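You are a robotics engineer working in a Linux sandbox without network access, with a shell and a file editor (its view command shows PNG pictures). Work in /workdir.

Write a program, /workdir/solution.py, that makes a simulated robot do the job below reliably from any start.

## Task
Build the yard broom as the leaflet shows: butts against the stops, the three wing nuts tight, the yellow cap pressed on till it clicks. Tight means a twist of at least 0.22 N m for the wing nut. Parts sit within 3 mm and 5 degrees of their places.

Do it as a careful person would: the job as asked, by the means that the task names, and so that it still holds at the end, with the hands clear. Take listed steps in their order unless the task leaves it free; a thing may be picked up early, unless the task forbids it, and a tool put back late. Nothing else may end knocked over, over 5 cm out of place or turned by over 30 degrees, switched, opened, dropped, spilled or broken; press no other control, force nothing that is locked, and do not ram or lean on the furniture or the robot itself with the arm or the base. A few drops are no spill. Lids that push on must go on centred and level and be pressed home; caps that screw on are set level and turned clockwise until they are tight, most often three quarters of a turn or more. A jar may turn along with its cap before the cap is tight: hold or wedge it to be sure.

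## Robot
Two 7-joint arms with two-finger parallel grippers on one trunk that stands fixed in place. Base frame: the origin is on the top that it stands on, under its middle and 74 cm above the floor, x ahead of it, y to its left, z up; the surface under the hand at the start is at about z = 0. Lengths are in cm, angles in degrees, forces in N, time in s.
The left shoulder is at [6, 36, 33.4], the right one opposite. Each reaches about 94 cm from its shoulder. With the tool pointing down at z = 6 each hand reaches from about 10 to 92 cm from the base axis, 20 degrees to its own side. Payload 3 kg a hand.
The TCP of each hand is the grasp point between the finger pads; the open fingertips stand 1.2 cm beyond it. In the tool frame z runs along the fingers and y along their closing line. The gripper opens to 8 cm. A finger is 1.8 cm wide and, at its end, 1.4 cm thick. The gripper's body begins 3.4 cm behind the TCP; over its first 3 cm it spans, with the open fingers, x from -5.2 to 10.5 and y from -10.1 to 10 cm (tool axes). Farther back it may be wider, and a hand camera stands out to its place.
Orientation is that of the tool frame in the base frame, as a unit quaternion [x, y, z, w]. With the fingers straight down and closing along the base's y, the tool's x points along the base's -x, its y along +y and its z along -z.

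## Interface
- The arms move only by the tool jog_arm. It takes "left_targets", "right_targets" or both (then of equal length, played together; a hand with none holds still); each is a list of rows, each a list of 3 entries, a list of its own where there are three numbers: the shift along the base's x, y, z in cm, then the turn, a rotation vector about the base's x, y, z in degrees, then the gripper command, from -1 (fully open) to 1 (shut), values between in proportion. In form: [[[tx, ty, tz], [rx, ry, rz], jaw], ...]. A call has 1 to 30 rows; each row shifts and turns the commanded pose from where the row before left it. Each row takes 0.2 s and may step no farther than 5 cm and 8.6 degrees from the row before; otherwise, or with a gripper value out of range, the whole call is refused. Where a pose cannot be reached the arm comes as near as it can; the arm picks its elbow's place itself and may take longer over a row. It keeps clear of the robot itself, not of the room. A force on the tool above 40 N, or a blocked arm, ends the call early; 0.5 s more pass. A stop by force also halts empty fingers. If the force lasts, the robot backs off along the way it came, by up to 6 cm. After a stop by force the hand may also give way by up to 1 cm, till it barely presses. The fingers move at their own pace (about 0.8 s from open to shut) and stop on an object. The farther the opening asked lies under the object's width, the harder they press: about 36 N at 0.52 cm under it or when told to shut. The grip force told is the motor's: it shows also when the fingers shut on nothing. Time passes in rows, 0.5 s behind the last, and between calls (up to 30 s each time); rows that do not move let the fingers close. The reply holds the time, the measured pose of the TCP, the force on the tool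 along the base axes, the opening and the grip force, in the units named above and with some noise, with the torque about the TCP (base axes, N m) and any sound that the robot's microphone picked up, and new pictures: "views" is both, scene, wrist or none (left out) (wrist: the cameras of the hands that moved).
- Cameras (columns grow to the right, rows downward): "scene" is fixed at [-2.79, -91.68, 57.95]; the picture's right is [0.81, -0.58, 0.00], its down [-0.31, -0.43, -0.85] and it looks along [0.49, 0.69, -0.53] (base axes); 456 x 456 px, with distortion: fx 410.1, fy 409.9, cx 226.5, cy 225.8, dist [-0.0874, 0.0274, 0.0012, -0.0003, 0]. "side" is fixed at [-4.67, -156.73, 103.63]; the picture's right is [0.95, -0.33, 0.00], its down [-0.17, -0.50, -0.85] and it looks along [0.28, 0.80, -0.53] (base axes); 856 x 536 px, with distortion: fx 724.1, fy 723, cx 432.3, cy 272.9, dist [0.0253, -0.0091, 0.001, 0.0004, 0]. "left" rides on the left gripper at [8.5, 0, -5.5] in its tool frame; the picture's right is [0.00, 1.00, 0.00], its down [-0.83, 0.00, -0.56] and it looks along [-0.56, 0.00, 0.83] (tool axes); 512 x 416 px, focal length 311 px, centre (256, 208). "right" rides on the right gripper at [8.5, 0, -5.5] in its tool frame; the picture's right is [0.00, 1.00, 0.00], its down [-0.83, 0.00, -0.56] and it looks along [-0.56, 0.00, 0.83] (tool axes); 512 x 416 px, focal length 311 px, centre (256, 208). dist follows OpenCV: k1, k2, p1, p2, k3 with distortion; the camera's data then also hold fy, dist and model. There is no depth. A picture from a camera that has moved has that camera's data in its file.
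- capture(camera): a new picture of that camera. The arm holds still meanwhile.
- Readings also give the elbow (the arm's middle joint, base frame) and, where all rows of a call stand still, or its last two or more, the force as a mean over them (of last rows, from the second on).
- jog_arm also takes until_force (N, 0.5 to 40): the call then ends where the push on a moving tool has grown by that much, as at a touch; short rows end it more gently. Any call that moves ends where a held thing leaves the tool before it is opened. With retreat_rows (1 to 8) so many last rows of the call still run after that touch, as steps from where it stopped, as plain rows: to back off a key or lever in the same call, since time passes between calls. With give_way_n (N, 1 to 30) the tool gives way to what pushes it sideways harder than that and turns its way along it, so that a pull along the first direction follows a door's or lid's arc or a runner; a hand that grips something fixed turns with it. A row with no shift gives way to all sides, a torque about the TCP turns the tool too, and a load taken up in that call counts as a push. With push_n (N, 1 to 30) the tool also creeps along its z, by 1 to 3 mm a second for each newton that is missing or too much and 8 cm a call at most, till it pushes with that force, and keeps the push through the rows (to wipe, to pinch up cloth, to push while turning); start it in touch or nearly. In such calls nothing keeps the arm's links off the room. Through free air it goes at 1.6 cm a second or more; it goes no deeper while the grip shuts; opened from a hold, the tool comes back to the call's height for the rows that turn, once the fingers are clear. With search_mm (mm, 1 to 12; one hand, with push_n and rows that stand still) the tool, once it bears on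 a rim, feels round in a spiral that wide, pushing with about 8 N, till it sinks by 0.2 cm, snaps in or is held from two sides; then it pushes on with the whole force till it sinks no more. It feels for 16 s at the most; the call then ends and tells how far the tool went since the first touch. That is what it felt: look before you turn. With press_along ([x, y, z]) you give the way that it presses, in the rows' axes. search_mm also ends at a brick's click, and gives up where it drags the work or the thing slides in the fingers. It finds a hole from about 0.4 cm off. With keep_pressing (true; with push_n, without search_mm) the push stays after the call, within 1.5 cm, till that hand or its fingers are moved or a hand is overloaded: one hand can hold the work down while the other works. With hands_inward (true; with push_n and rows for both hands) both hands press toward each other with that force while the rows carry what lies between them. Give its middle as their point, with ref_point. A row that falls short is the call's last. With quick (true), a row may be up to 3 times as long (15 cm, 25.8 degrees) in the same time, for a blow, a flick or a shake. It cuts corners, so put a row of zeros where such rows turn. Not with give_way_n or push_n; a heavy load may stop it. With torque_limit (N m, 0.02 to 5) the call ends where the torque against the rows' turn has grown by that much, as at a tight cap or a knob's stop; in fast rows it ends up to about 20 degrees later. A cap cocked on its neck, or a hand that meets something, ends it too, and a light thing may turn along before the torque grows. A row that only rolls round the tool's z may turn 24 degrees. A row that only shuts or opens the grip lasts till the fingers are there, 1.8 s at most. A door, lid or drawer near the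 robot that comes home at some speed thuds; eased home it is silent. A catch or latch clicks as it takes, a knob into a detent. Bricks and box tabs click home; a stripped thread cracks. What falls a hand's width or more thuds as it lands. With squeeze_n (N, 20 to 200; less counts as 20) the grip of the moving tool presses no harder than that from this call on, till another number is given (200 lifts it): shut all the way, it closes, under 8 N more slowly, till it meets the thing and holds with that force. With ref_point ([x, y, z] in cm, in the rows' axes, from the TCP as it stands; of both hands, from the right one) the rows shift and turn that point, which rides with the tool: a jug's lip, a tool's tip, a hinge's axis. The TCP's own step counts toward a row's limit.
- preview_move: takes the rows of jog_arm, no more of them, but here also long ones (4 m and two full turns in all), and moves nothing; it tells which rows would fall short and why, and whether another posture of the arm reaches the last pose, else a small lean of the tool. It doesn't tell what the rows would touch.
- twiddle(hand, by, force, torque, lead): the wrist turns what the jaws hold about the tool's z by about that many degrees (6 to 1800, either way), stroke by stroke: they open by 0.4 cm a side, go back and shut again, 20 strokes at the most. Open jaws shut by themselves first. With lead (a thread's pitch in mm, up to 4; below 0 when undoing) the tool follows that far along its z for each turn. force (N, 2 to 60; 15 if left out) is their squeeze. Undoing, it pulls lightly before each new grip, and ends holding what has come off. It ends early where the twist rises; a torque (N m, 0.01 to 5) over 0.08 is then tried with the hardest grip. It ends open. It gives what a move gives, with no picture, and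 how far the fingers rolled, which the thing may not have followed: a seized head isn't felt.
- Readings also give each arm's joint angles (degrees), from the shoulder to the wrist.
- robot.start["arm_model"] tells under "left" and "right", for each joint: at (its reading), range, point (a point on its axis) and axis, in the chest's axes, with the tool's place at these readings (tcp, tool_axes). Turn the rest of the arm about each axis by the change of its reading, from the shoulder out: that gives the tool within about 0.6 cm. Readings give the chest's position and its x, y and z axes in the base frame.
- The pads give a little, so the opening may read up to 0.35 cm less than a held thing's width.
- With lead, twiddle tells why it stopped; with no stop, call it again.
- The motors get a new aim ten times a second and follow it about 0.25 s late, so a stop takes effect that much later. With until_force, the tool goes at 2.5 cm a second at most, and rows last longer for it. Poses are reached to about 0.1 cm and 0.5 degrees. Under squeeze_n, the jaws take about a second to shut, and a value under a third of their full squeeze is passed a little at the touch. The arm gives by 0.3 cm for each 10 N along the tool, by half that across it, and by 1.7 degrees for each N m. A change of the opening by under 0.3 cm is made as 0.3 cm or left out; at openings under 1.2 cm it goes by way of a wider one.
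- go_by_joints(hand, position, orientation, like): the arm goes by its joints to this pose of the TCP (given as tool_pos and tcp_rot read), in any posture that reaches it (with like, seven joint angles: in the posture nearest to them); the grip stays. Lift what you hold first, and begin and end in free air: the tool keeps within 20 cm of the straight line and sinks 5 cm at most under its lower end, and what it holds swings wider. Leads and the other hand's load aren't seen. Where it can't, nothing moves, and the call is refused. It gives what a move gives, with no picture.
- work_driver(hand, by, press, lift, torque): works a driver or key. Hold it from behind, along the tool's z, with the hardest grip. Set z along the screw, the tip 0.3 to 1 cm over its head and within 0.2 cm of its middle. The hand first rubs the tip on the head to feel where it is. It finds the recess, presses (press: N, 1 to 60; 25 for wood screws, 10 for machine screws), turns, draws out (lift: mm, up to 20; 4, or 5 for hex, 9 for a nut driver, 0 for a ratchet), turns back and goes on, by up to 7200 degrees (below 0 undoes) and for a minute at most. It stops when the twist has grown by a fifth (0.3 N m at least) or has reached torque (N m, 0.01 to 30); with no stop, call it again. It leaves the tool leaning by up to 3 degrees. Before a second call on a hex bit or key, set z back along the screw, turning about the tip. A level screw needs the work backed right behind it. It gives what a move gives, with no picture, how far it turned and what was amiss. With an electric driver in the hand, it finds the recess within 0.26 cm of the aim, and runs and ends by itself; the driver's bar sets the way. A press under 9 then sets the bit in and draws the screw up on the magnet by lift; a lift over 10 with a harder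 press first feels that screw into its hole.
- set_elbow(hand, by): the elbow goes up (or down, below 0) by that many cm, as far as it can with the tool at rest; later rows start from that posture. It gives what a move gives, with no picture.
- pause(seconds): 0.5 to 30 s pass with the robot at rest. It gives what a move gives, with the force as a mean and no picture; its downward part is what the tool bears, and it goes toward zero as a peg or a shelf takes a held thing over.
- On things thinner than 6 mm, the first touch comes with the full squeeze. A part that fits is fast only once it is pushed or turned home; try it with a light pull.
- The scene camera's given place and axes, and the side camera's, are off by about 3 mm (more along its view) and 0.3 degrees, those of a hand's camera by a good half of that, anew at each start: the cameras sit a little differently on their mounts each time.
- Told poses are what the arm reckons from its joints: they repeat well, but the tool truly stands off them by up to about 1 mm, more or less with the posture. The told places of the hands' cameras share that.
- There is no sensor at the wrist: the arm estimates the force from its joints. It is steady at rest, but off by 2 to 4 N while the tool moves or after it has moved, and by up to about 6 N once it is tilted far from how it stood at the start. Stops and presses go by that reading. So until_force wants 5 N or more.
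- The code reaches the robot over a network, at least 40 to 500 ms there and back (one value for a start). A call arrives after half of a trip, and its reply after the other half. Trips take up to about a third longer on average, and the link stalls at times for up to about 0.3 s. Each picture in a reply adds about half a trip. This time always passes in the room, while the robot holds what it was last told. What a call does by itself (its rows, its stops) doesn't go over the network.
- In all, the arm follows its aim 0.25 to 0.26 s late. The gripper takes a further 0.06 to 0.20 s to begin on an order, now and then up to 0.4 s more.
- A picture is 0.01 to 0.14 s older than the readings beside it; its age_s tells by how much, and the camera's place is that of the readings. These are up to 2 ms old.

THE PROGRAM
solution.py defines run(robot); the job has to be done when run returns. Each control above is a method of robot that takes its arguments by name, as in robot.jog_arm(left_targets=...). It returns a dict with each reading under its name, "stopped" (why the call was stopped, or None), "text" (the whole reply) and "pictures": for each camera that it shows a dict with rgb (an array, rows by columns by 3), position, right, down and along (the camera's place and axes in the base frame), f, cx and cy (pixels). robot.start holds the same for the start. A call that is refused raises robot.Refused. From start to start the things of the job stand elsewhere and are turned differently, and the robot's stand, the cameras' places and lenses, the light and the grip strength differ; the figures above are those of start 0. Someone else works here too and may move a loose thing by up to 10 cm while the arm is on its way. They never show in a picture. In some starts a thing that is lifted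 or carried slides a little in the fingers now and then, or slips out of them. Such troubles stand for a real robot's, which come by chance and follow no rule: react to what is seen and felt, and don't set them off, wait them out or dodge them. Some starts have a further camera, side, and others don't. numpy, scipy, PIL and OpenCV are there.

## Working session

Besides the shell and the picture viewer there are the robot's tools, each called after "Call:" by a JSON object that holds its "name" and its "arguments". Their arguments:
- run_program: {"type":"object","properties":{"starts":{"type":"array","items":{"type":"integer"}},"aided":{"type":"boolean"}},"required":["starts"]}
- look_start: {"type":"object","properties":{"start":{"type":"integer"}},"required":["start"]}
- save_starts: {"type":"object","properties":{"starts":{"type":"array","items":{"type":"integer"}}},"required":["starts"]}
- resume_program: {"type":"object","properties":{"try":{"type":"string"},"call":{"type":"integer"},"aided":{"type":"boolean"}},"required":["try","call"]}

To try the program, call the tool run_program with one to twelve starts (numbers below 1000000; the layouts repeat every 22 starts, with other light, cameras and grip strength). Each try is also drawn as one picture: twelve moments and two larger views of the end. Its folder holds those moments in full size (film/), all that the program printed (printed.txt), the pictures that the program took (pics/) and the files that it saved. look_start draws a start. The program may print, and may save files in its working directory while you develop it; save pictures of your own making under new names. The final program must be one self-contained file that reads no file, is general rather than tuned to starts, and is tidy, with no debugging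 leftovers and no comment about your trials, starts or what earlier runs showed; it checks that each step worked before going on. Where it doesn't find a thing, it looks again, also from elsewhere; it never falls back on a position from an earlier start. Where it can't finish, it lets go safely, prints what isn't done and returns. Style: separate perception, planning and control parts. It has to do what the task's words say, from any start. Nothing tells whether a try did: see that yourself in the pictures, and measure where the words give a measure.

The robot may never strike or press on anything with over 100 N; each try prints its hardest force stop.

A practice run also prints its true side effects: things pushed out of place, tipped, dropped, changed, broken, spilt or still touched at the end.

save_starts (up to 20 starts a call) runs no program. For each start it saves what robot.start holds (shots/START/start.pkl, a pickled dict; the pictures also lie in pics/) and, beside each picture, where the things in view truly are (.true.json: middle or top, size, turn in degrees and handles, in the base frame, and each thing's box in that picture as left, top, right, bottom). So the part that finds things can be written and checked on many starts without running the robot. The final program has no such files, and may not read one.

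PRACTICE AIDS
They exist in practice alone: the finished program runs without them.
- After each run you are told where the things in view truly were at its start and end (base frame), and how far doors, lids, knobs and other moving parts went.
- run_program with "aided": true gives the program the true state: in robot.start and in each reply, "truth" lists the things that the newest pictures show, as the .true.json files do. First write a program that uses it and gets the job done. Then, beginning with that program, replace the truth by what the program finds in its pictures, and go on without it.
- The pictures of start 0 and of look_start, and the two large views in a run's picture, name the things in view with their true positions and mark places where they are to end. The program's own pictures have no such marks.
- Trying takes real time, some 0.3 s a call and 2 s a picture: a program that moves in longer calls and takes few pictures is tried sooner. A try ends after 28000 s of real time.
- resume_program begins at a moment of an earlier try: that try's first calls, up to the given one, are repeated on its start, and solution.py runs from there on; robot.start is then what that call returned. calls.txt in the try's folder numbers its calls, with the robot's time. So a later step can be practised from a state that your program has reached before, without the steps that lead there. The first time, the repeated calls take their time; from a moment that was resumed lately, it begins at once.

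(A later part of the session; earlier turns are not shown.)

```bash
cd /workdir && cat src/p20*.py src/p30*.py
```

```text
# ======================================================================================
# Perception
# ======================================================================================

CAMERA_MOUNT = Pose((8.5, 0, -5.5), turn(-34.2 * EY) @ turn(90 * EZ))

Fit = namedtuple("Fit", "pose share seen")


class Camera:
    """What is known of one hand camera: how it sits off its told place, and its colour cast."""

    def __init__(self):
        self.offset = Pose()
        self.gains = np.ones(3, np.float32)


class View:
    """One picture of a hand camera, with the poses of the camera and of its tool."""

    def __init__(self, picture, camera, opening):
        u, _, vt = np.linalg.svd(np.column_stack([picture[k] for k in ("right", "down", "along")]))
        told = Pose(picture["position"], u @ vt)
        self.tool = told @ CAMERA_MOUNT.inv()
        self.eye = told @ camera.offset
        self.rgb = np.asarray(picture["rgb"], np.float32) * camera.gains
        self.focal = picture["f"]
        self.centre = np.array([picture["cx"], picture["cy"]]) - 0.5
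        self.opening = opening
        self.clear = np.ones(self.rgb.shape[:2], np.uint8)
        self._cues = {}
        self._hide_fingers()

    def _hide_fingers(self):
        rings = [(1.0, 0.95, -0.06, 1.5), (-0.65, 1.0, -0.06, 1.6), (-0.65, 1.0, 0.7, 1.6), (-4.0, 1.3, 0.2, 3.0)]
        for side in (1, -1):
            for pair in (rings[:2], rings[2:]):
                self.hide(self.tool([(sx * half, side * (self.opening / 2 + y), z)
                                     for z, half, *ys in pair for y in ys for sx in (1, -1)]))

    def outline(self, corners):
        """The pixels that the convex body with these corners covers."""
        hull = cv2.convexHull(np.clip(self.project(corners) * 8, -30000, 30000).astype(np.int32))
        return cv2.fillConvexPoly(np.zeros_like(self.clear), hull, 1, shift=3)

    def hide(self, corners):
        """Leave out of account whatever lies behind the body with these corners."""
        self.clear &= 1 - cv2.dilate(self.outline(corners), np.ones((5, 5)))

    def project(self, points):
        local = (np.asarray(points, float) - self.eye.p) @ self.eye.R
        return local[..., :2] / np.maximum(local[..., 2:], 0.05) * self.focal + self.centre

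    def on_level(self, pixels, z):
        """Where the rays of these pixels meet the height z."""
        flat = (np.asarray(pixels, float) - self.centre) / self.focal
        rays = np.concatenate([flat, np.ones_like(flat[..., :1])], -1) @ self.eye.R.T
        return self.eye.p + rays * (z - self.eye.p[2]) / np.minimum(rays[..., 2:], -1e-3)

    def sample(self, image, pixels, mode=cv2.INTER_LINEAR):
        shape = pixels.shape[:-1]
        flat = np.clip(pixels, -1e4, 1e4).astype(np.float32).reshape(-1, 2)
        grid = np.concatenate([flat, np.zeros((-len(flat) % 1024, 2), np.float32)]).reshape(-1, 1024, 2)
        values = cv2.remap(image, grid, None, mode, borderMode=cv2.BORDER_REPLICATE)
        return values.reshape(-1, *image.shape[2:])[:len(flat)].reshape(*shape, *image.shape[2:])

    def shows(self, pixels, border=3):
        far = np.array(self.clear.shape[::-1]) - 1 - border
        inside = np.all((pixels >= border) & (pixels <= far), axis=-1)
        return inside & (self.sample(self.clear, pixels, cv2.INTER_NEAREST) > 0)

    def cue(self, name):
        """The picture as one number a pixel (three for "any") that marks a kind of surface."""
        if name not in self._cues:
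            red, green, blue = np.moveaxis(self.rgb, -1, 0)
            self._cues[name] = np.ascontiguousarray({
                "any": lambda: self.rgb * 0.58,
                "light": lambda: self.rgb.mean(-1),
                "dark": lambda: -self.rgb.mean(-1),
                "blue": lambda: blue - red,
                "warm": lambda: 90 * np.log((red + 20) / (blue + 20)),
                "green": lambda: 1.5 * green - red - 0.5 * blue,
                "yellow": lambda: (red + green) / 2 - blue,
            }[name](), np.float32)
        return self._cues[name]

    def mask(self, colour):
        """The pixels that have the colour of a kind of thing."""
        if "mask " + colour not in self._cues:
            red, green, blue = np.moveaxis(np.log(cv2.GaussianBlur(self.rgb, (0, 0), 0.8) + 6), -1, 0)
            self._cues["mask " + colour] = (self.clear & {
                "blue": lambda: blue - red > 0.5,
                "green": lambda: (green - red > 0.15) & (green - blue > 0.3),
                "yellow": lambda: (green - blue > 0.72) & (red - green < 0.33) & (red - green > -0.1),
                "warm": lambda: (red - blue > 0.17) & (red - green > 0.02),
                "brown": lambda: (red - blue > 0.42) & (red - green > 0.23),
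                "plain": lambda: red - blue < 0.17,
                "pale": lambda: (np.abs(red - blue) < 0.17) & (green > np.median(green) + 0.2),
                "black": lambda: (np.abs(red - blue) < 0.5) & (green < np.percentile(green, 70) - 0.75),
            }[colour]()).astype(np.uint8)
        return self._cues["mask " + colour]


def gather(edges):
    """One array each for the points, the tangents and the cues of a list of edges."""
    return (np.vstack([e.points for e in edges]), np.vstack([e.tangents for e in edges]),
            np.concatenate([[e.cue] * len(e.points) for e in edges]))


def image_normals(view, points, tangents):
    """The pixels of edge points, and the unit normals there that point to the cue's side."""
    pixels = view.project(points)
    along = unit(view.project(points + 0.01 * tangents) - pixels)
    return pixels, along[..., ::-1] * (1, -1)


def edge_offsets(view, pixels, normals, cue, reach):
    """How far along its normal each point's edge lies in the picture, and how strong it is."""
    steps = np.arange(-reach - 2.0, reach + 2.01, 0.5)
    spots = (pixels[:, None, None] + steps[:, None, None] * normals[:, None, None]
             + np.array([-1.0, 0, 1])[:, None] * (normals[:, ::-1] * (1, -1))[:, None, None])
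    profile = view.sample(view.cue(cue), spots, cv2.INTER_CUBIC).mean(2)
    slope = 2 * ndimage.gaussian_filter1d(profile, 1.5, axis=1, order=1)
    if slope.ndim == 3:
        slope = np.linalg.norm(slope, axis=-1)
    before, here, after = slope[:, :-2], slope[:, 1:-1], slope[:, 2:]
    peaks = np.where((here >= before) & (here > after), here, 0) * np.exp(-0.7 * (steps[1:-1] / reach) ** 2)
    row, best = np.arange(len(pixels)), np.argmax(peaks, 1)
    before, here, after = before[row, best], here[row, best], after[row, best]
    fine = 0.25 * (before - after) / np.minimum(before - 2 * here + after, -1e-6)
    return steps[best + 1] + np.clip(fine, -0.5, 0.5), np.where(peaks[row, best] > 0, here, 0)


def match_edges(shape, pose, view, reach):
    """Per edge point that shows: its offset, its strength, and the offset's gain per change of pose."""
    points, tangents, cues = gather(shape(pose.inv()(view.eye.p)))
    pixels, normals = image_normals(view, pose(points), tangents @ pose.R.T)
    keep = view.shows(pixels)
    points, cues, pixels, normals = points[keep], cues[keep], pixels[keep], normals[keep]
    offsets, strengths = np.zeros((2, len(points)))
    for cue in set(cues):
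        mine = cues == cue
        offsets[mine], strengths[mine] = edge_offsets(view, pixels[mine], normals[mine], cue, reach)
    local = (pose(points) - view.eye.p) @ view.eye.R
    slant = -np.sum(normals * local[:, :2], 1) / local[:, 2]
    per_shift = (np.column_stack([normals, slant]) * view.focal / local[:, 2:]) @ view.eye.R.T @ pose.R
    return offsets, strengths, np.hstack([per_shift, np.radians(np.cross(points, per_shift))])


def fit_pose(shape, guess, views, slack, reaches=(8, 5, 3, 2, 1.5), axes=None):
    """Move a shape from a guessed pose till its edges lie on those of the pictures.

    slack tells how far it may stray along and about the x, y and z of axes (its own, if
    none are given). The fit also tells how many edge points show and what share was met.
    """
    axes = guess if axes is None else axes
    held = axes.inv() @ guess
    lever = np.cross(np.eye(3), held.p).T * np.pi / 180
    basis = np.block([[held.R.T, held.R.T @ lever], [np.zeros((3, 3)), held.R.T]]) * np.asarray(slack, float)
    state, pose = np.zeros(6), guess
    for reach in reaches:
        offsets, strengths, gains = map(np.concatenate, zip(*(match_edges(shape, pose, v, reach) for v in views)))
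        if len(offsets) < 8:
            return Fit(pose, 0.0, len(offsets))
        trust, gains, step = np.clip((strengths - 1.5) / 4, 0, 1), gains @ basis, np.zeros(6)
        for scale in reach * np.array([1.0, 0.6, 0.4, 0.3, 0.25, 0.25]):
            weights = trust / (1 + ((offsets - gains @ step) / scale) ** 2) ** 2
            step = np.linalg.solve(gains.T * weights @ gains + np.eye(6), gains.T @ (weights * offsets) - state)
        state += step
        pose = axes.varied(state * slack) @ held
    met = (np.abs(offsets - gains @ step) < 1.0) & (strengths > 2.5)
    return Fit(pose, float(met.mean()), len(offsets))


def edge_scores(shape, pose, view, shifts, blur):
    """How well a shape's edges are met (0 to 1) for each of many small shifts of one pose."""
    points, tangents, cues = gather(shape(pose.inv()(view.eye.p)))
    pixels, normals = image_normals(view, pose(points), tangents @ pose.R.T)
    pixels = view.project(pose(points) + np.asarray(shifts)[:, None])
    votes = np.zeros(pixels.shape[:2])
    for cue in set(cues):
        mine = cues == cue
        slopes = view.sample(gradient(view, "light" if cue == "any" else cue, blur), pixels[:, mine])
        across = np.sum(slopes * normals[mine], -1) / np.sqrt(np.sum(slopes ** 2, -1) + (5.0 / blur) ** 2)
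        votes[:, mine] = 1.5 * across ** 2 - 0.5 if cue == "any" else across * np.abs(across)
    shown = view.shows(pixels)
    return (votes * shown).sum(1) / np.maximum(shown.sum(1), 0.6 * len(points))


def gradient(view, cue, blur):
    key = f"slope {cue} {blur}"
    if key not in view._cues:
        smooth = cv2.GaussianBlur(view.cue(cue), (0, 0), blur)
        view._cues[key] = np.dstack([cv2.Scharr(smooth, -1, 1, 0), cv2.Scharr(smooth, -1, 0, 1)]) / 32
    return view._cues[key]


def level_shifts(span, step):
    ticks = np.arange(-int(span / step), int(span / step) + 1) * step
    return np.array([(x, y, 0) for x in ticks for y in ticks])


def search_pose(shape, poses, views, shifts, blur=1.5, keep=1):
    """The best few of all these poses under all these shifts."""
    found = []
    for pose in poses:
        scores = sum(edge_scores(shape, pose, view, shifts, blur) for view in views)
        found.append((scores.max(), pose.shifted(shifts[np.argmax(scores)])))
    return [pose for _, pose in sorted(found, key=lambda item: -item[0])[:keep]]


def best_fit(shape, guesses, views, slack, **options):
    return max((fit_pose(shape, guess, views, slack, **options) for guess in guesses), key=lambda fit: fit.share)


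def calibrate(camera, pictures, opening):
    """Take a camera's colour cast from the grey table, and its place from the finger pads."""
    camera.offset, camera.gains = Pose(), np.ones(3, np.float32)
    views = [View(picture, camera, opening) for picture in pictures]
    pixels = np.vstack([view.rgb[view.clear > 0][::7] for view in views]) + 1
    tint = np.median(pixels / pixels.mean(1, keepdims=True), axis=0)
    camera.gains = (1 / tint).astype(np.float32)
    for view in views:
        view.eye = Pose()
        view.clear[:] = 1
    pads = lambda eye: pads_shape(opening)
    shifts, fits = level_shifts(0.64, 0.04), []
    for depth in (-0.5, -0.25, 0.0, 0.25, 0.5):
        tool, = search_pose(pads, [CAMERA_MOUNT.inv().shifted(depth * EZ)], views, shifts, 2.5)
        fits.append(fit_pose(pads, tool, views, (0.3, 0.3, 0.3, 0, 0, 0.2), (6, 4, 3, 2, 1.5, 1.5), Pose(tool.p)))
    best = max(fits, key=lambda fit: fit.share)
    if best.share > 0.5:
        camera.offset = CAMERA_MOUNT.inv() @ best.pose.inv()
    return best.share


TABLE = np.array([(-6.0, -85.0), (84.0, 100.0)])
ON_TABLE = (1.0, 1.0, 0.02, 0.0, 0.0, 4.0)
FINE = (4, 3, 2, 1.5)
BUNDLE_REST = Pose(BUTT_RADIUS * EZ, turn(-1.0 * EY))


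class TopView:
    """Pictures laid together as if seen from straight above, true at the height z."""

    def __init__(self, views, z, step=0.4):
        corners = np.vstack([view.on_level([(0, 0), (511, 0), (0, 415), (511, 415)], 0.0) for view in views])
        low, high = np.clip([corners[:, :2].min(0), corners[:, :2].max(0)], *TABLE)
        xs, ys = (np.arange(a, b + 2 * step, step) for a, b in zip(low, high))
        self.views, self.step = views, step
        self.points = np.stack(np.meshgrid(xs, ys, [z]), -1)[:, :, 0]
        self.pixels = [view.project(self.points) for view in views]
        self.shown = np.array([view.shows(pixels) for view, pixels in zip(views, self.pixels)])

    def mean(self, image_of):
        """Per cell, the mean over the views that show it; zero where none does."""
        values = [view.sample(np.float32(image_of(view)), pixels) for view, pixels in zip(self.views, self.pixels)]
        return np.float32((values * self.shown).sum(0) / np.maximum(self.shown.sum(0), 1))

    def evidence(self, colour):
        return self.mean(lambda view: 2.0 * view.mask(colour) - 1)

    def peaks(self, scores, least, apart, most=16):
        """The cells with the highest scores, best first, none closer to another than apart."""
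        scores, found = scores.copy(), []
        while scores.max() > least and len(found) < most:
            cell = np.unravel_index(np.argmax(scores), scores.shape)
            found.append(cell)
            scores[np.linalg.norm(self.points - self.points[cell], axis=-1) < apart] = -1
        return found

    def matches(self, stencil, yaws, least, apart):
        """Poses where a stencil fits. It lists (colour, polygon of that colour, polygon of its surround)."""
        size = int(max(np.linalg.norm(outer, axis=1).max() for _, _, outer in stencil) / self.step) + 1
        maps = [self.evidence(colour) for colour, _, _ in stencil]
        best, best_yaw = np.full((2, *maps[0].shape), -1.0)
        for yaw in yaws:
            scores, to_cells = 0, turn(yaw * EZ)[:2, :2].T / self.step
            for evidence, (_, *polygons) in zip(maps, stencil):
                inner, outer = (cv2.fillPoly(np.zeros((2 * size + 1, 2 * size + 1), np.float32),
                                             [np.int32(16 * (corners @ to_cells + size))], 1.0, shift=4)
                                for corners in polygons)
                ring = outer * (1 - inner)
                kernel = (inner / inner.sum() - ring / ring.sum()) / (2 * len(stencil))
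                scores = scores + cv2.filter2D(evidence, -1, kernel, borderType=cv2.BORDER_CONSTANT)
            best_yaw[scores > best] = yaw
            best = np.maximum(best, scores)
        return [Pose(self.points[cell], turn(best_yaw[cell] * EZ)) for cell in self.peaks(best, least, apart)]


def good(fits, share):
    """The poses of the fits that meet this share of their edges, best first."""
    return [fit.pose for fit in sorted(fits, key=lambda fit: -fit.share) if fit.share > share]


def half_turned(pose, length=0.0):
    """The pose end for end, of a thing that reaches this far along its x."""
    return pose @ Pose.flat(length, 0, 0, 180)


def standing(point, yaw=0.0):
    """The pose of a grip or cap that stands on its mouth."""
    return Pose(point, turn(yaw * EZ) @ turn(-90 * EY))


def lying_nut(middle, yaw, roll=0.0):
    """The pose of a nut on its side, with its thread along yaw."""
    return Pose(middle, turn(yaw * EZ) @ turn(90 * EY) @ turn((90 + roll) * EZ)) @ Pose(-0.95 * EZ)


def share_of(colour, points, views):
    """The share of these points that the views show in this colour."""
    votes = np.concatenate([view.sample(view.mask(colour), view.project(points))[view.shows(view.project(points))]
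                            for view in views])
    return float(votes.mean()) if len(votes) else 0.0


def has_ribs(pose, views):
    """Tell a shell from a cover by how much the picture varies where the ribs are."""
    spots = pose([(x, side * y, 1.2) for x in np.arange(-6.6, -1, 0.4) for y in np.arange(6.6, 9, 0.1)
                  for side in (1, -1)])
    slopes = [0.0]
    for view in views:
        pixels = view.project(spots)
        slope = np.linalg.norm(view.sample(gradient(view, "light", 1.0), pixels), axis=-1)
        slopes.extend((slope / (view.sample(view.cue("light"), pixels) + 1))[view.shows(pixels)])
    return np.median(slopes) > 0.021


def find_plates(views, ribbed):
    stencil = [("blue", OUTLINE * 0.97, OUTLINE * (1.3, 1.2))]
    fits = [fit_pose(shell_shape if ribbed else cover_shape, guess.shifted(-SHELL_FLOOR * EZ), views, ON_TABLE)
            for guess in TopView(views, SHELL_FLOOR).matches(stencil, range(0, 360, 6), 0.5, 14)]
    return [pose for pose in good(fits, 0.3) if has_ribs(pose, views) == ribbed]


def find_shells(views):
    return find_plates(views, True)


def find_covers(views):
    return find_plates(views, False)


def find_trays(views):
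    """The tray shows as the strip of light wood beside the bar."""
    stencil = [("warm", rectangle(3.0, 13.3), rectangle(4.8, 15.0))]
    fits = [best_fit(tray_shape, [pose @ Pose((1.6, 0, -TRAY_TOP)) for pose in (strip, half_turned(strip))],
                     views, ON_TABLE)
            for strip in TopView(views, TRAY_TOP).matches(stencil, range(0, 180, 4), 0.45, 10)[:5]]
    wood = np.array([(x, y, TRAY_TOP) for x in (-4.3, -0.5, 0.5) for y in range(-12, 13)])
    return [pose for pose in good(fits, 0.4)
            if share_of("warm", pose(wood), views) - share_of("brown", pose(wood), views) > 0.45][:1]


def find_bars(views):
    """The bar shows as a strip that lacks the colour of the tray, or is lighter than the table."""
    fits = []
    for colour, z in (("plain", BAR_ON_TRAY[2]), ("pale", BAR_THICK)):
        stencil = [(colour, rectangle(1.1, 11.6), rectangle(2.6, 13.0))]
        fits += [fit_pose(bar_shape, guess, views, (1, 1, 0.3, 0, 0, 4))
                 for guess in TopView(views, z).matches(stencil, range(0, 180, 3), 0.35, 8)[:4]]
    return good(fits, 0.65)[:1]


def find_bundles(views):
    tie = np.mean(TIE)
    body = np.array([(0, -0.8), (11, -0.8), (35, -1.3), (35, 1.3), (11, 0.8), (0, 0.8)]) - (tie, 0)
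    stencil = [("green", rectangle(0.7, 0.8), rectangle(2.0, 1.0)),
               ("warm", body, rectangle(19.0, 2.0, (BUNDLE_LENGTH / 2 - tie, 0)))]
    rest = Pose((-tie, 0, -1.4)) @ BUNDLE_REST
    return good([fit_pose(bundle_shape, guess @ rest, views, (1.0, 0.5, 0.02, 0, 0, 2.0))
                 for guess in TopView(views, 1.4).matches(stencil, range(0, 360, 3), 0.5, 2.0)], 0.35)


def find_handles(views):
    stencil = [("brown", rectangle(16.3, 0.9), rectangle(18.0, 2.6))]
    guesses = [guess @ Pose(-HANDLE_LENGTH / 2 * EX)
               for guess in TopView(views, HANDLE_RADIUS).matches(stencil, range(0, 180, 3), 0.4, 6)[:4]]
    return good([best_fit(handle_shape, (guess, half_turned(guess, HANDLE_LENGTH)), views, ON_TABLE)
                 for guess in guesses], 0.52)[:1]


def find_grips(views):
    """A standing grip is dark at every height over one spot; a lying one is a dark strip."""
    layers = [TopView(views, z) for z in (GRIP_RADIUS, 4.0, 6.5, 9.5)]
    top, dark = layers[0], sum(layer.evidence("black") for layer in layers) / len(layers)
    fits = [fit_pose(grip_shape, standing(top.points[cell] * (1, 1, 0)), views, (0.02, 1, 1, 0, 0, 0))
            for cell in top.peaks(cv2.blur(dark, (5, 5)) - cv2.blur(dark, (17, 17)), 0.4, 3.0, 10)]
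    stencil = [("black", rectangle(5.3, 1.2), rectangle(7.0, 3.0))]
    fits += [fit_pose(grip_shape, guess @ Pose(-GRIP_LENGTH / 2 * EX), views, ON_TABLE)
             for guess in top.matches(stencil, range(0, 180, 6), 0.5, 6)[:6]]
    core = [(x, y, z) for x in range(1, 11) for y, z in ((0, 0), (0.8, 0), (-0.8, 0), (0, 0.8), (0, -0.8))]
    return [pose for pose in good(fits, 0.55) if share_of("black", pose(core), views) > 0.8][:1]


def cap_overlap(pose, views):
    """How well a cap's body is filled with yellow, less the yellow that even its loop leaves out."""
    body = np.vstack([arc(x * EX, CAP_RADIUS, 16, "", e1=EY, e2=EZ).points for x in (0, CAP_BODY)])
    loop = np.vstack([arc(3.3 * EX, 1.0, 12, "", e2=across).points for across in (EY, EZ)])
    scores = []
    for view in views:
        if view.shows(view.project(pose(body))).all():
            inside, allowed, near = (view.outline(pose(points)) for points in (body, loop, body * 3 - (2.3, 0, 0)))
            yellow = view.mask("yellow")
            scores.append(((yellow & inside).sum() - (yellow & near & ~(inside | allowed)).sum()) / inside.sum())
    return np.mean(scores) if scores else 0.0


def find_caps(views):
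    top, fits = TopView(views, CAP_RADIUS, 0.25), []
    for cell in top.peaks(cv2.blur(top.evidence("yellow"), (9, 9)), 0.3, 5.0, 4):
        middle = top.points[cell]
        tries = [fit_pose(cap_shape, standing(middle * (1, 1, 0)), views, (0.02, 0.5, 0.5, 0, 0, 0))]
        tries += [fit_pose(cap_shape, Pose(middle, turn(yaw * EZ)) @ Pose(-1.4 * EX), views, (0.5, 0.5, 0.02, 0, 0, 15))
                  for yaw in range(0, 360, 30)]
        fits.append(max(tries, key=lambda fit: fit.share + 3 * cap_overlap(fit.pose, views)))
    return good(fits, 0.5)[:1]


def specks(view):
    """How much a picture varies both ways, round each pixel that has no colour."""
    shade = cv2.GaussianBlur(np.log(view.cue("light") + 15), (0, 0), 1.0)
    across, down = cv2.Scharr(shade, -1, 1, 0) / 32, cv2.Scharr(shade, -1, 0, 1) / 32
    coloured = view.mask("blue") | view.mask("green") | view.mask("yellow")
    grey = cv2.erode(view.clear & ~coloured, np.ones((5, 5))) * cv2.dilate(view.mask("plain"), np.ones((3, 3)))
    spread = 0.8 * view.focal / view.eye.p[2]
    a, b, c = (cv2.GaussianBlur(product * grey, (0, 0), spread) for product in (across ** 2, across * down, down ** 2))
    return np.sqrt(np.maximum((a + c) / 2 - np.hypot((a - c) / 2, b), 0) * spread / 6)


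def find_specks(views, vacant):
    """Spots where small metal parts may lie, the likeliest first; vacant tells which points count."""
    top = TopView(views, 1.0, 0.3)
    scores = top.mean(specks)
    likely = scores > 0.012
    scores[likely] *= vacant(top.points[likely])
    scores *= scores >= cv2.dilate(scores, np.ones((7, 7)))
    return [top.points[cell] for cell in top.peaks(scores, 0.012, 2.5, 8)]


def fit_nut(spot, floor, views):
    """The best fit of a nut that stands or lies near this spot, on a floor of this height."""
    upright = [Pose.flat(*spot[:2], floor, yaw) for yaw in range(0, 180, 15)]
    lying = [lying_nut((*spot[:2], floor + BOSS_RADIUS), yaw, roll) for yaw in range(0, 360, 15) for roll in (-16, 0, 16)]
    return max((best_fit(nut_shape, search_pose(nut_shape, poses, views, level_shifts(1.3, 0.1), keep=3), views,
                         slack, reaches=FINE)
                for poses, slack in ((upright, (0.2, 0.2, 0.02, 0, 0, 6)), (lying, (0.2, 0.05, 0.2, 2, 6, 8)))),
               key=lambda fit: fit.share)


def fit_washer(spot, floor, views):
    """The best fit of a washer near this spot, on a floor of this height or on a rest of the tray."""
    poses = [Pose((*spot[:2], z)) for z in (floor + WASHER_THICK, WASHERS_ON_TRAY[0][2])]
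    return best_fit(washer_shape, search_pose(washer_shape, poses, views, level_shifts(1.3, 0.1)), views,
                    (0.3, 0.3, 0.02, 0, 0, 0), reaches=FINE)


def find_leaflets(views):
    """The leaflet stands beyond the parts: first the line of its foot, then its place along that."""
    top = TopView(views, 0.0)
    feet = top.matches([("pale", rectangle(1.0, 15.0, (1.0, 0)), rectangle(2.0, 15.0))], range(-20, 21, 2), 0.25, 12)
    fits = []
    for foot in [foot for foot in feet if foot.p[0] > 45][:3]:
        foot = fit_pose(leaflet_shape, foot, views, (1, 0, 0, 0, 0, 3)).pose
        foot, = search_pose(leaflet_shape, [foot], views, np.outer(np.arange(-25, 25, 0.2), foot.R[:, 1]), 2.0)
        fits.append(fit_pose(leaflet_shape, foot, views, ON_TABLE))
    return good(fits, 0.35)[:1]


def find_wall(views, beyond):
    """The y at which the table ends on the left: where the pictures grow lighter all along x."""
    top = TopView(views, 0.0)
    rise = top.mean(lambda view: np.roll(view.cue("light"), -4, 1) / (np.roll(view.cue("light"), 4, 1) + 1) - 1)
    xs, ys = top.points[0, :, 0], top.points[:, 0, 1]
    rise = np.abs(np.median(rise[:, (xs > 25) & (xs < 75)], axis=1)) * (ys > beyond)
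    return ys[np.argmax(rise)] - 1.5 if rise.max() > 0.08 else beyond + 6.0
```

```bash
cd /workdir && sed -n 1,380p src/p40*.py
```

```text
# ======================================================================================
# Planning. A stance is a tool pose as six numbers: x, y, z, yaw, pitch and roll.
# ======================================================================================

Solid = namedtuple("Solid", "low high pad", defaults=[0.0])
Kind = namedtuple("Kind", "name solids shape find grasps rest seats", defaults=[None] * 5)
# A grasp: the tool's pose in the thing's axes, the width between the fingers and their opening
# before. An exact one is fit for assembly. The hand first looks from peek farther on the camera's
# side, and it sets the thing down with the pitch put, which may tip the thing over.
Grasp = namedtuple("Grasp", "tool width opening cost exact peek put", defaults=[0.0, False, 0.0, 0.0])
# A transfer takes a thing to a target on the table or, with a seat, into the broom.
Transfer = namedtuple("Transfer", "thing arm grasp target seat", defaults=[None])

FINGERTIP = 1.2
LIFT, HOVER = 3.0, 7.0
LAST_RESORT = 30
MOST_MOVES = 60


class Thing:
    """Something on the table. Once it is in the broom it has a seat: its pose in the shell's axes."""

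    def __init__(self, kind, pose):
        self.kind, self.pose, self.seat, self.lost = kind, pose, None, False

    @property
    def middle(self):
        return self.pose(middle_of(self.kind))

    @property
    def body(self):
        return moved(self.pose, balls(self.kind.solids))


def corners(solid):
    return np.array(list(itertools.product(*zip(np.subtract(solid.low, solid.pad), np.add(solid.high, solid.pad)))))


def balls(solids, spacing=1.5):
    """Rows of x, y, z and radius that fill these solids."""
    return np.array([(*point, solid.pad) for solid in solids for point in itertools.product(
        *(np.linspace(a, b, int(np.ceil((b - a) / spacing)) + 1) for a, b in zip(solid.low, solid.high)))])


def middle_of(kind):
    return np.mean([np.add(solid.low, solid.high) / 2 for solid in kind.solids], axis=0)


def lowest(body):
    return np.min(body[:, 2] - body[:, 3])


def moved(pose, body):
    return np.column_stack([pose(body[:, :3]), body[:, 3]])


@functools.lru_cache(maxsize=None)
def gripper_balls(opening):
    inner = opening / 2
    fingers = [Solid((-0.9, min(side * a, side * b), z0), (0.9, max(side * a, side * b), z1)) for side in (1, -1)
               for a, b, z0, z1 in ((inner, inner + 1.4, -0.6, FINGERTIP), (inner + 0.3, inner + 2.3, -3.4, -1.8))]
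    housing = [Solid((-1.6, -8.6, -8.9), (1.6, 8.6, -4.9), 1.5), Solid((-5.2, -1.8, -8.5), (-5.2, 1.8, -4.5)),
               Solid((9.23, 0, -6.58), (9.23, 0, -6.58), 1.85), Solid((4, 0, -9), (8, 0, -9), 1.2),
               Solid((0, 0, -22), (0, 0, -14), 6.0)]
    return np.vstack([balls(fingers, 1.0), balls(housing, 2.0)])


class Obstacles:
    """The solids of some things. The arms shun the robot's own parts by a little more."""

    def __init__(self, things):
        pairs = [(thing, solid) for thing in things for solid in thing.kind.solids]
        self.things = [thing for thing, _ in pairs]
        self.axes = np.array([thing.pose.R for thing in self.things]).reshape(-1, 3, 3)
        self.centres = np.array([t.pose(np.add(s.low, s.high) / 2) for t, s in pairs]).reshape(-1, 3)
        self.halves = np.array([np.subtract(s.high, s.low) / 2 for _, s in pairs]).reshape(-1, 3)
        self.pads = np.array([solid.pad for _, solid in pairs])
        self.shunned = np.array([3.0 * (thing.kind is ARM_BASE) for thing in self.things])
        self.spans = np.einsum("nij,nj->ni", np.abs(self.axes), self.halves) + (self.pads + self.shunned)[:, None]

    def clearances(self, spots):
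        """How far each of these spots on the table is from the nearest solid."""
        points = np.column_stack([spots[:, :2], np.full(len(spots), 1.5)])
        local = np.einsum("pnj,njk->pnk", points[:, None] - self.centres, self.axes)
        return np.min(np.linalg.norm(np.maximum(np.abs(local) - self.halves, 0), axis=-1) - self.pads, axis=1)

    def near(self, body, margin, shy=False):
        """The things that come nearer to these balls than the margin."""
        reach = body[:, 3].max() + margin
        low, high = body[:, :3].min(0) - reach, body[:, :3].max(0) + reach
        found = []
        for n in np.flatnonzero(np.all((self.centres + self.spans > low) & (self.centres - self.spans < high), 1)):
            outside = np.maximum(np.abs((body[:, :3] - self.centres[n]) @ self.axes[n]) - self.halves[n], 0)
            gap = np.min(np.sqrt(np.einsum("ij,ij->i", outside, outside)) - body[:, 3])
            if gap - self.pads[n] - shy * self.shunned[n] < margin and self.things[n] not in found:
                found.append(self.things[n])
        return found

    def meet_arm(self, arm, stances):
        """Whether an arm's links touch anything but the robot, which keeps clear of itself."""
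        return any(thing.kind not in (ARM_BASE, POLE, IDLE_HAND) for thing in self.near(arm.links(stances), 0.0))


def stance_axes(stances):
    return Rotation.from_euler("ZYX", stances[..., 3:] * (1, -1, 1), degrees=True).as_matrix() * (-1, 1, -1)


def stance_pose(stance):
    return Pose(stance[:3], stance_axes(stance))


def raised(stance, by):
    return stance + (0, 0, by, 0, 0, 0)


def backed(stance, by, aside=0.0):
    """The stance drawn back along the tool, and shifted toward the camera's side."""
    return stance + np.r_[stance_axes(stance) @ (aside, 0, -by), 0, 0, 0]


def between(a, b, step, angle):
    """The stances that lead evenly from a to b in steps no longer than these, b among them."""
    change = b - a
    count = max(np.linalg.norm(change[:3]) / step, (np.hypot(*change[3:5]) + abs(change[5])) / angle, 1)
    return np.linspace(a, b, int(np.ceil(count - 1e-9)) + 1)[1:]


class Arm:
    """What one arm can reach with its elbow up."""
    UPPER, FORE, WRIST, HAND = 32.66, 39.28, 8.8, 20.7

    def __init__(self, side, model, chest):
        self.side = side
        self.shoulder = np.add(chest, model["point"][0])
        self.mid_roll = np.mean(model["range"][6]) * np.sign(model["axis"][0][2] * -1)
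        self.half_roll = np.ptp(model["range"][6]) / 2
        self.least_stretch = 20.8

    def stance(self, pose):
        """The stance of a tool pose, with the yaw that lies in the range of the last joint."""
        yaw, pitch, roll = Rotation.from_matrix(pose.R * (-1, 1, -1)).as_euler("ZYX", degrees=True)
        middle = heading(pose.p - self.shoulder) + self.mid_roll
        return np.array([*pose.p, middle + wrap(yaw - middle), -pitch, roll])

    def posture(self, stances):
        """Per stance: the tool's axes, the level way outward, the way from wrist to hand, the wrist, the forearm's slope."""
        stances = np.atleast_2d(stances)
        axes = stance_axes(stances)
        along = axes[:, :, 2]
        hub = stances[:, :3] - self.HAND * along - self.shoulder
        outward = unit(hub * (1, 1, 0))
        offset = unit(outward - np.sum(outward * along, 1, keepdims=True) * along)
        wrist = hub - self.WRIST * offset
        stretch = np.linalg.norm(wrist, axis=1)
        bend = np.arccos(np.clip((self.FORE ** 2 + stretch ** 2 - self.UPPER ** 2) / (2 * self.FORE * stretch), -1, 1))
        return axes, outward, offset, wrist, np.arcsin(wrist[:, 2] / stretch) - bend

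    def ease(self, stances):
        return self.eases(stances).min()

    def eases(self, stances):
        """How far each of these stances is from the arm's limits; below zero it is out of reach.

        A tool that leans sideways counts as a limit, for it makes the elbow swing out.
        """
        axes, outward, offset, wrist, slope = self.posture(stances)
        along, stretch = axes[:, :, 2], np.linalg.norm(wrist, axis=1)
        flex = np.degrees(slope - np.arctan2(np.sum(outward * along, 1), -along[:, 2])) + 77.9
        aside = np.degrees(np.arcsin(np.abs(np.sum(np.cross(outward, EZ) * along, 1))))
        roll = np.degrees(np.arctan2(np.sum(offset * axes[:, :, 1], 1), -np.sum(offset * axes[:, :, 0], 1)))
        return np.min([stretch - self.least_stretch, 69.5 - stretch, np.sum(wrist * outward, 1) - 11.0,
                       (flex + 22.0 - 1.5 * aside) / 2, (21.5 - aside) / 3,
                       (self.half_roll - 6.0 - 0.6 * aside - np.abs(wrap(-roll - self.mid_roll))) / 4], axis=0)

    def comfort(self, points):
        """How far within its reach each of these points on the table lies, for a tool that points down."""
        own, other = (np.linalg.norm((points - self.shoulder * (1, side, 1))[..., :2], axis=-1) for side in (1, -1))
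        return np.min([own - self.least_stretch - 9.5, 75.0 - own, other - 24.0], axis=0)

    def links(self, stances):
        """Balls that fill the wrist and the forearm at these stances."""
        _, outward, _, wrist, slope = self.posture(stances)
        forearm = np.cos(slope)[:, None] * outward + np.sin(slope)[:, None] * EZ
        centres = np.vstack([self.shoulder + wrist - back * forearm for back in (0, 10, 20, 30, self.FORE)])
        return np.column_stack([centres, np.full(len(centres), 8.0)])


def lowest_corner(pitch):
    """How far the lower corner of a fingertip lies under the TCP."""
    return FINGERTIP * np.cos(np.radians(pitch)) + 0.9 * abs(np.sin(np.radians(pitch)))


def leaning(x, tips, pitches, width, opening, cost, exact=False):
    """Grasps across a thing's x axis, the fingertips at the height tips, for where an upright hand has no room."""
    return [Grasp(tool_pose((x, 0, tips + lowest_corner(pitch)), yaw, pitch), width, opening, cost + abs(pitch) / 10,
                  exact, put=pitch) for pitch in pitches for yaw in (0, 180)]


def shell_grasps(pose):
    """By the walls of the handle's channel."""
    return (leaning(2.3, SHELL_FLOOR + 0.12, [0], 3.34, 5.0, 0, True)
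            + [grasp for x in (2.5, 5.9) for grasp in leaning(x, SHELL_FLOOR + 0.08, (-18, -10, 10, 18), 3.34, 5.0, 2 * x, True)])


def cover_grasps(pose):
    """By the knob; the exact ones bring a hole into the camera's view."""
    return [Grasp(tool_pose((KNOB_X, y, COVER_THICK + 0.15 + FINGERTIP), yaw), KNOB_WIDTH, 3.8, 0, y * yaw < 0, 2.0)
            for y in (0, 2.9, -2.9) for yaw in (90, -90)]


def bar_grasps(pose):
    depth = min(BAR_THICK + 0.4, pose.p[2] - 0.03)
    return [Grasp(tool_pose((0, y, FINGERTIP - depth), yaw), 2 * BAR_HALF[0], 4.2, 0, y * yaw < 0, 2.0)
            for y in (0, 2.9, -2.9) for yaw in (90, -90)]


def bundle_grasps(pose):
    """The exact ones have the tie in the camera's view."""
    upright = [Grasp(tool_pose((x, 0, FINGERTIP - 0.6), yaw), width, width + 1.3, abs(x - 17) / 2,
                     yaw == 0 and 12 < x < 17, max(x - 5, 0) * (yaw == 0 and x < 17))
               for x, width in ((16, 2.1), (13.5, 2.0), (22, 2.3), (28, 2.6), (7.5, 1.8), (3, 1.8)) for yaw in (0, 180)]
    return upright + [grasp for x, radius in ((1.2, 0.9), (4, 0.9), (25, 1.23), (29, 1.33))
                      for grasp in leaning(x, 0.1 - radius, (-32, -18, 18, 32), 2 * radius, 2 * radius + 1.3, abs(x - 17) / 2)]


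def handle_grasps(pose):
    return [Grasp(tool_pose((x, 0, FINGERTIP - 0.9), yaw), 2 * radius, 4.0, abs(x - 15) / 4, yaw == 0 and x < 12, 3.0)
            for x, radius in ((10.8, HANDLE_RADIUS), (16, HANDLE_RADIUS), (23, SPIGOT_RADIUS)) for yaw in (0, 180)]


def washer_grasps(pose):
    tips = -min(WASHER_THICK + 0.1, pose.p[2] - 0.03)
    return [Grasp(tool_pose((0, 0, tips + FINGERTIP), yaw, pitch),
                  2 * WASHER_RADIUS, 3.4, abs(pitch) / 2, True, -6.0, pitch) for yaw in (0, 180) for pitch in (0, -14)]


def is_upright(pose, axis):
    return pose.R[2, axis] > 0.7


def grip_grasps(pose):
    """A standing grip is laid on its side where that can be done."""
    width = 2 * GRIP_RADIUS
    if not is_upright(pose, 0):
        return [Grasp(tool_pose((x, 0, FINGERTIP - 1.1), yaw), width, 4.6, abs(x - 6) / 2, yaw == 0 and x == 6)
                for x in (6.0, 2.5, 9.5) for yaw in (0, 180)]
    return [Grasp(pose.inv() @ tool_pose(pose(x * EX), yaw, pitch), width, 5.0, cost, put=put)
            for x, pitch, put, cost in ((9.0, 40, -48, 0), (9.0, -55, 28, 1), (9.0, 26, -48, 2), (9.6, 0, 0, LAST_RESORT))
            for yaw in range(0, 360, 15)]


def cap_grasps(pose):
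    width = 2 * CAP_RADIUS
    if not is_upright(pose, 0):
        return [Grasp(tool_pose((1.3, 0, FINGERTIP - 1.05), yaw), width, 4.2, 0, yaw == 0) for yaw in (0, 180)]
    return [Grasp(pose.inv() @ tool_pose(pose.p + (lowest_corner(pitch) + 0.2) * EZ, yaw, pitch), width, 4.2, cost, put=put)
            for pitch, put, cost in ((-45, 28, 0), (28, -45, 0), (0, 0, LAST_RESORT)) for yaw in range(0, 360, 15)]


def nut_grasps(pose):
    """An upright nut is taken by its boss. A lying one is taken by its wing tips and stood up."""
    if is_upright(pose, 2):
        return [Grasp(tool_pose((0, 0, FINGERTIP + 0.15), yaw), 2 * BOSS_RADIUS, 2.8, 0, True, -6.0) for yaw in (0, 180)]
    thread, floor = heading(pose.R[:, 2]), pose.p[2] - BOSS_RADIUS
    span, grasps = 3.4 * np.hypot(*pose.R[:2, 0]), []
    for yaw, pitch, put, cost in ((180, 20, -48, 0), (0, -40, 28, 0), (180, 0, 0, LAST_RESORT), (0, 0, 0, LAST_RESORT)):
        tips = pose(1.45 * EZ) * (1, 1, 0) + 0.012 * abs(pitch) * level(thread)
        tool = tool_pose(tips + (floor + 0.08 + lowest_corner(pitch)) * EZ, thread + yaw, pitch)
        grasps.append(Grasp(pose.inv() @ tool, span, 4.6, cost, put=put))
    for yaw in (90, -90):
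        tool = tool_pose(pose(0.8 * EZ) * (1, 1, 0) + (floor + 0.1 + FINGERTIP) * EZ, thread + yaw)
        grasps.append(Grasp(pose.inv() @ tool, 1.6, 3.0, LAST_RESORT + 4))
    return grasps


def rests_level(height):
    """A function that tells how a thing comes to rest on the table when let go at a pose."""
    return lambda pose: Pose.flat(*pose.p[:2], height, pose.yaw)


def bundle_rest(pose):
    return rests_level(0.0)(pose) @ BUNDLE_REST


def tube_rest(radius):
    return lambda pose: standing(pose.p * (1, 1, 0)) if is_upright(pose, 0) else rests_level(radius)(pose)


def nut_rest(pose):
    if is_upright(pose, 2):
        return rests_level(0.0)(pose)
    return lying_nut(pose(0.95 * EZ) * (1, 1, 0) + BOSS_RADIUS * EZ, heading(pose.R[:, 2]))


def rod(start, end, radius):
    return Solid((start + 0.6 * radius, 0, 0), (end - 0.6 * radius, 0, 0), radius)


def plate(top):
    return [Solid((-7.4, -12, 0), (1.5, 12, top)), Solid((1.5, -8.5, 0), (4.5, 8.5, top)),
            Solid((4.5, -4.5, 0), (7.4, 4.5, top))]


def slot(number):
    """Where a bundle lies in the shell: the grooves fan out from a point on the handle's side."""
    return (Pose.flat(FAN_CENTRE, 0, SHELL_FLOOR + BUTT_RADIUS, 180 + (number - 3.5) * FAN_STEP)
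            @ Pose(STOP_RADIUS * EX))


def on_studs(z):
    return [Pose.flat(*stud[:2], z, yaw) for stud in STUDS for yaw in range(0, 180, 30)]


def on_handle(x):
    return [Pose((STUDS[2][0] - HANDLE_HOLE + x, 0, 1.65))]


SHELL = Kind("shell", plate(SHELL_FLOOR)
             + [Solid((-7.4, -10, 0), (0.8, 10, STOP_TOP)), Solid((1.2, -1.7, 0), (7.2, 1.7, 1.9))]
             + [Solid(stud + STUD_RADIUS * EZ, stud + (STUD_TOP - STUD_RADIUS) * EZ, STUD_RADIUS) for stud in STUDS],
             shell_shape, find_shells, shell_grasps, rests_level(0), [Pose()])
BUNDLE = Kind("bundle", [rod(0, 9.5, BUTT_RADIUS), rod(9, 21, 1.12), rod(20, BUNDLE_LENGTH, 1.4)],
              bundle_shape, find_bundles, bundle_grasps, bundle_rest, [slot(number) for number in range(8)])
BAR = Kind("clamp bar", [Solid((-1.3, -11.8, -BAR_THICK), (1.3, 11.8, 0))], bar_shape, find_bars, bar_grasps,
           rests_level(BAR_THICK), [Pose.flat(KNOB_X, 0, 2.7, yaw) for yaw in (0, 180)])
HANDLE = Kind("handle", [rod(0, HANDLE_STEP, HANDLE_RADIUS), rod(HANDLE_STEP - 1, HANDLE_LENGTH, SPIGOT_RADIUS)],
              handle_shape, find_handles, handle_grasps, rests_level(HANDLE_RADIUS), on_handle(0))
COVER = Kind("cover", plate(COVER_THICK) + [Solid((KNOB_X - 1, -5.9, 0), (KNOB_X + 1, 5.9, KNOB_TOP))],
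             cover_shape, find_covers, cover_grasps, rests_level(0), [Pose(2.8 * EZ)])
WASHER = Kind("washer", [Solid((-0.9, -0.9, -WASHER_THICK), (0.9, 0.9, 0))],
              washer_shape, fit_washer, washer_grasps, rests_level(WASHER_THICK), on_studs(3.6))
NUT = Kind("wing nut", [Solid((-0.6, -0.6, 0), (0.6, 0.6, BOSS_HEIGHT)), Solid((-1.5, 0, 1.0), (1.5, 0, 1.7), 0.2)],
           nut_shape, fit_nut, nut_grasps, nut_rest, on_studs(3.6))
GRIP = Kind("grip", [rod(0, GRIP_LENGTH, GRIP_RADIUS)], grip_shape, find_grips, grip_grasps,
            tube_rest(GRIP_RADIUS), on_handle(HANDLE_STEP))
CAP = Kind("cap", [Solid((0.7, -0.7, -0.7), (1.6, 0.7, 0.7), 0.7), rod(2.3, CAP_LENGTH, 0.9)],
           cap_shape, find_caps, cap_grasps, tube_rest(CAP_RADIUS), on_handle(HANDLE_LENGTH - CAP_DEPTH))
TRAY = Kind("tray", [Solid((-4.8, -13.5, 0), (4.8, 13.5, TRAY_TOP))]
            + [Solid((0.9, y - 0.5, 0), (5.0, y + 0.5, 2.0)) for y in (-7, 7)]
            + [Solid((x - 1.5, y - 0.35, 0), (x + 1.5, y + 0.35, 1.7)) for x, y, _ in WASHERS_ON_TRAY],
            tray_shape, find_trays)
LEAFLET = Kind("leaflet", [Solid((0, -LEAFLET_HALF, -16), (32, LEAFLET_HALF, 0), 0.3)])
OTHER_WORK = Kind("other work", [Solid((12, -100, 0), (100, -2, 5)), Solid((31, -100, 0), (100, 0, 30))])
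WALL = Kind("wall", [Solid((0, -200, 0), (20, 200, 150))])
ARM_BASE = Kind("robot", [Solid((0, 0, 0), (0, 0, 45), 7.5), Solid((-16, -6.5, 0), (-3, 6.5, 1), 3.0)])
POLE = Kind("pole", [Solid((-4, 0, 0), (0, 0, 60), 5.5)])
IDLE_HAND = Kind("idle hand", [Solid((-4, -9, -25), (9, 9, 0), 2.0)])
# The room that the broom takes, and that which the hands need round and over it.
HEAD_ROOM = Kind("head", plate(3.5) + [Solid(stud + (-1.4, -1.4, 0), stud + (1.4, 1.4, 5.6)) for stud in STUDS])
FAN_ROOM = Kind("fan", [Solid((x - 7, -half, 0), (x, half, 3)) for x, half in zip(range(-7, -35, -7), (11, 12, 13, 14.3))])
LANE_ROOM = Kind("lane", [Solid((7, -2.7, 0), (15, 2.7, 3)), Solid((15, -1.3, 0), (35, 1.3, 3))])
TAIL_ROOM = Kind("tail", [Solid((21, -2.8, 0), (47, 2.8, 3))])
HAND_ROOM = Kind("hands", [Solid((-19, -20, 6), (6, 20, 25)), Solid((6, -10, 6), (48, 10, 25))])
# The leaflet's steps: what is fitted, how many of it, and the room that must be free for it.
STEPS = [(SHELL, 1, HEAD_ROOM), (BUNDLE, 8, FAN_ROOM), (BAR, 1, HEAD_ROOM), (HANDLE, 1, LANE_ROOM), (COVER, 1, HEAD_ROOM),
         (WASHER, 3, HEAD_ROOM), (NUT, 3, HEAD_ROOM), (GRIP, 1, TAIL_ROOM), (CAP, 1, TAIL_ROOM)]


def survey_tour(left, right, shift):
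    """Rows of hand, x, y, pitch and roll that lead from the hands' first y over the whole table."""
    return [(0, 50, max(left, 25), 0, 0),
            (1, 58 + shift, right - 6, -25, 0), (1, 30 + abs(shift), right - 6, -30, 0),
            (0, 40, max(left + 5, 36), -10, 0),
            (1, 30 + abs(shift), right + 16, -30, 0), (1, 58 + shift, right + 16, -25, 0),
            (1, 45, min(right, -25), -10, 0),
            (0, 60 + shift, left - 6, -25, 0), (0, 32 + abs(shift), left - 6, -30, 0),
            (0, 36 + abs(shift), left + 10, -30, 12), (0, 62 + shift, left + 10, -25, 12)]


class Workshop:
    """What is known of the table, and the plans that follow from it."""

    def __init__(self, arms):
        self.arms = arms
        self.parts = []
        self.fixtures = [Thing(ARM_BASE, Pose(arm.shoulder * (1, 1, 0))) for arm in arms]
        self.fixtures += [Thing(POLE, Pose()), Thing(WALL, Pose((87.5, 0, 0)))]
        self.site = None
```

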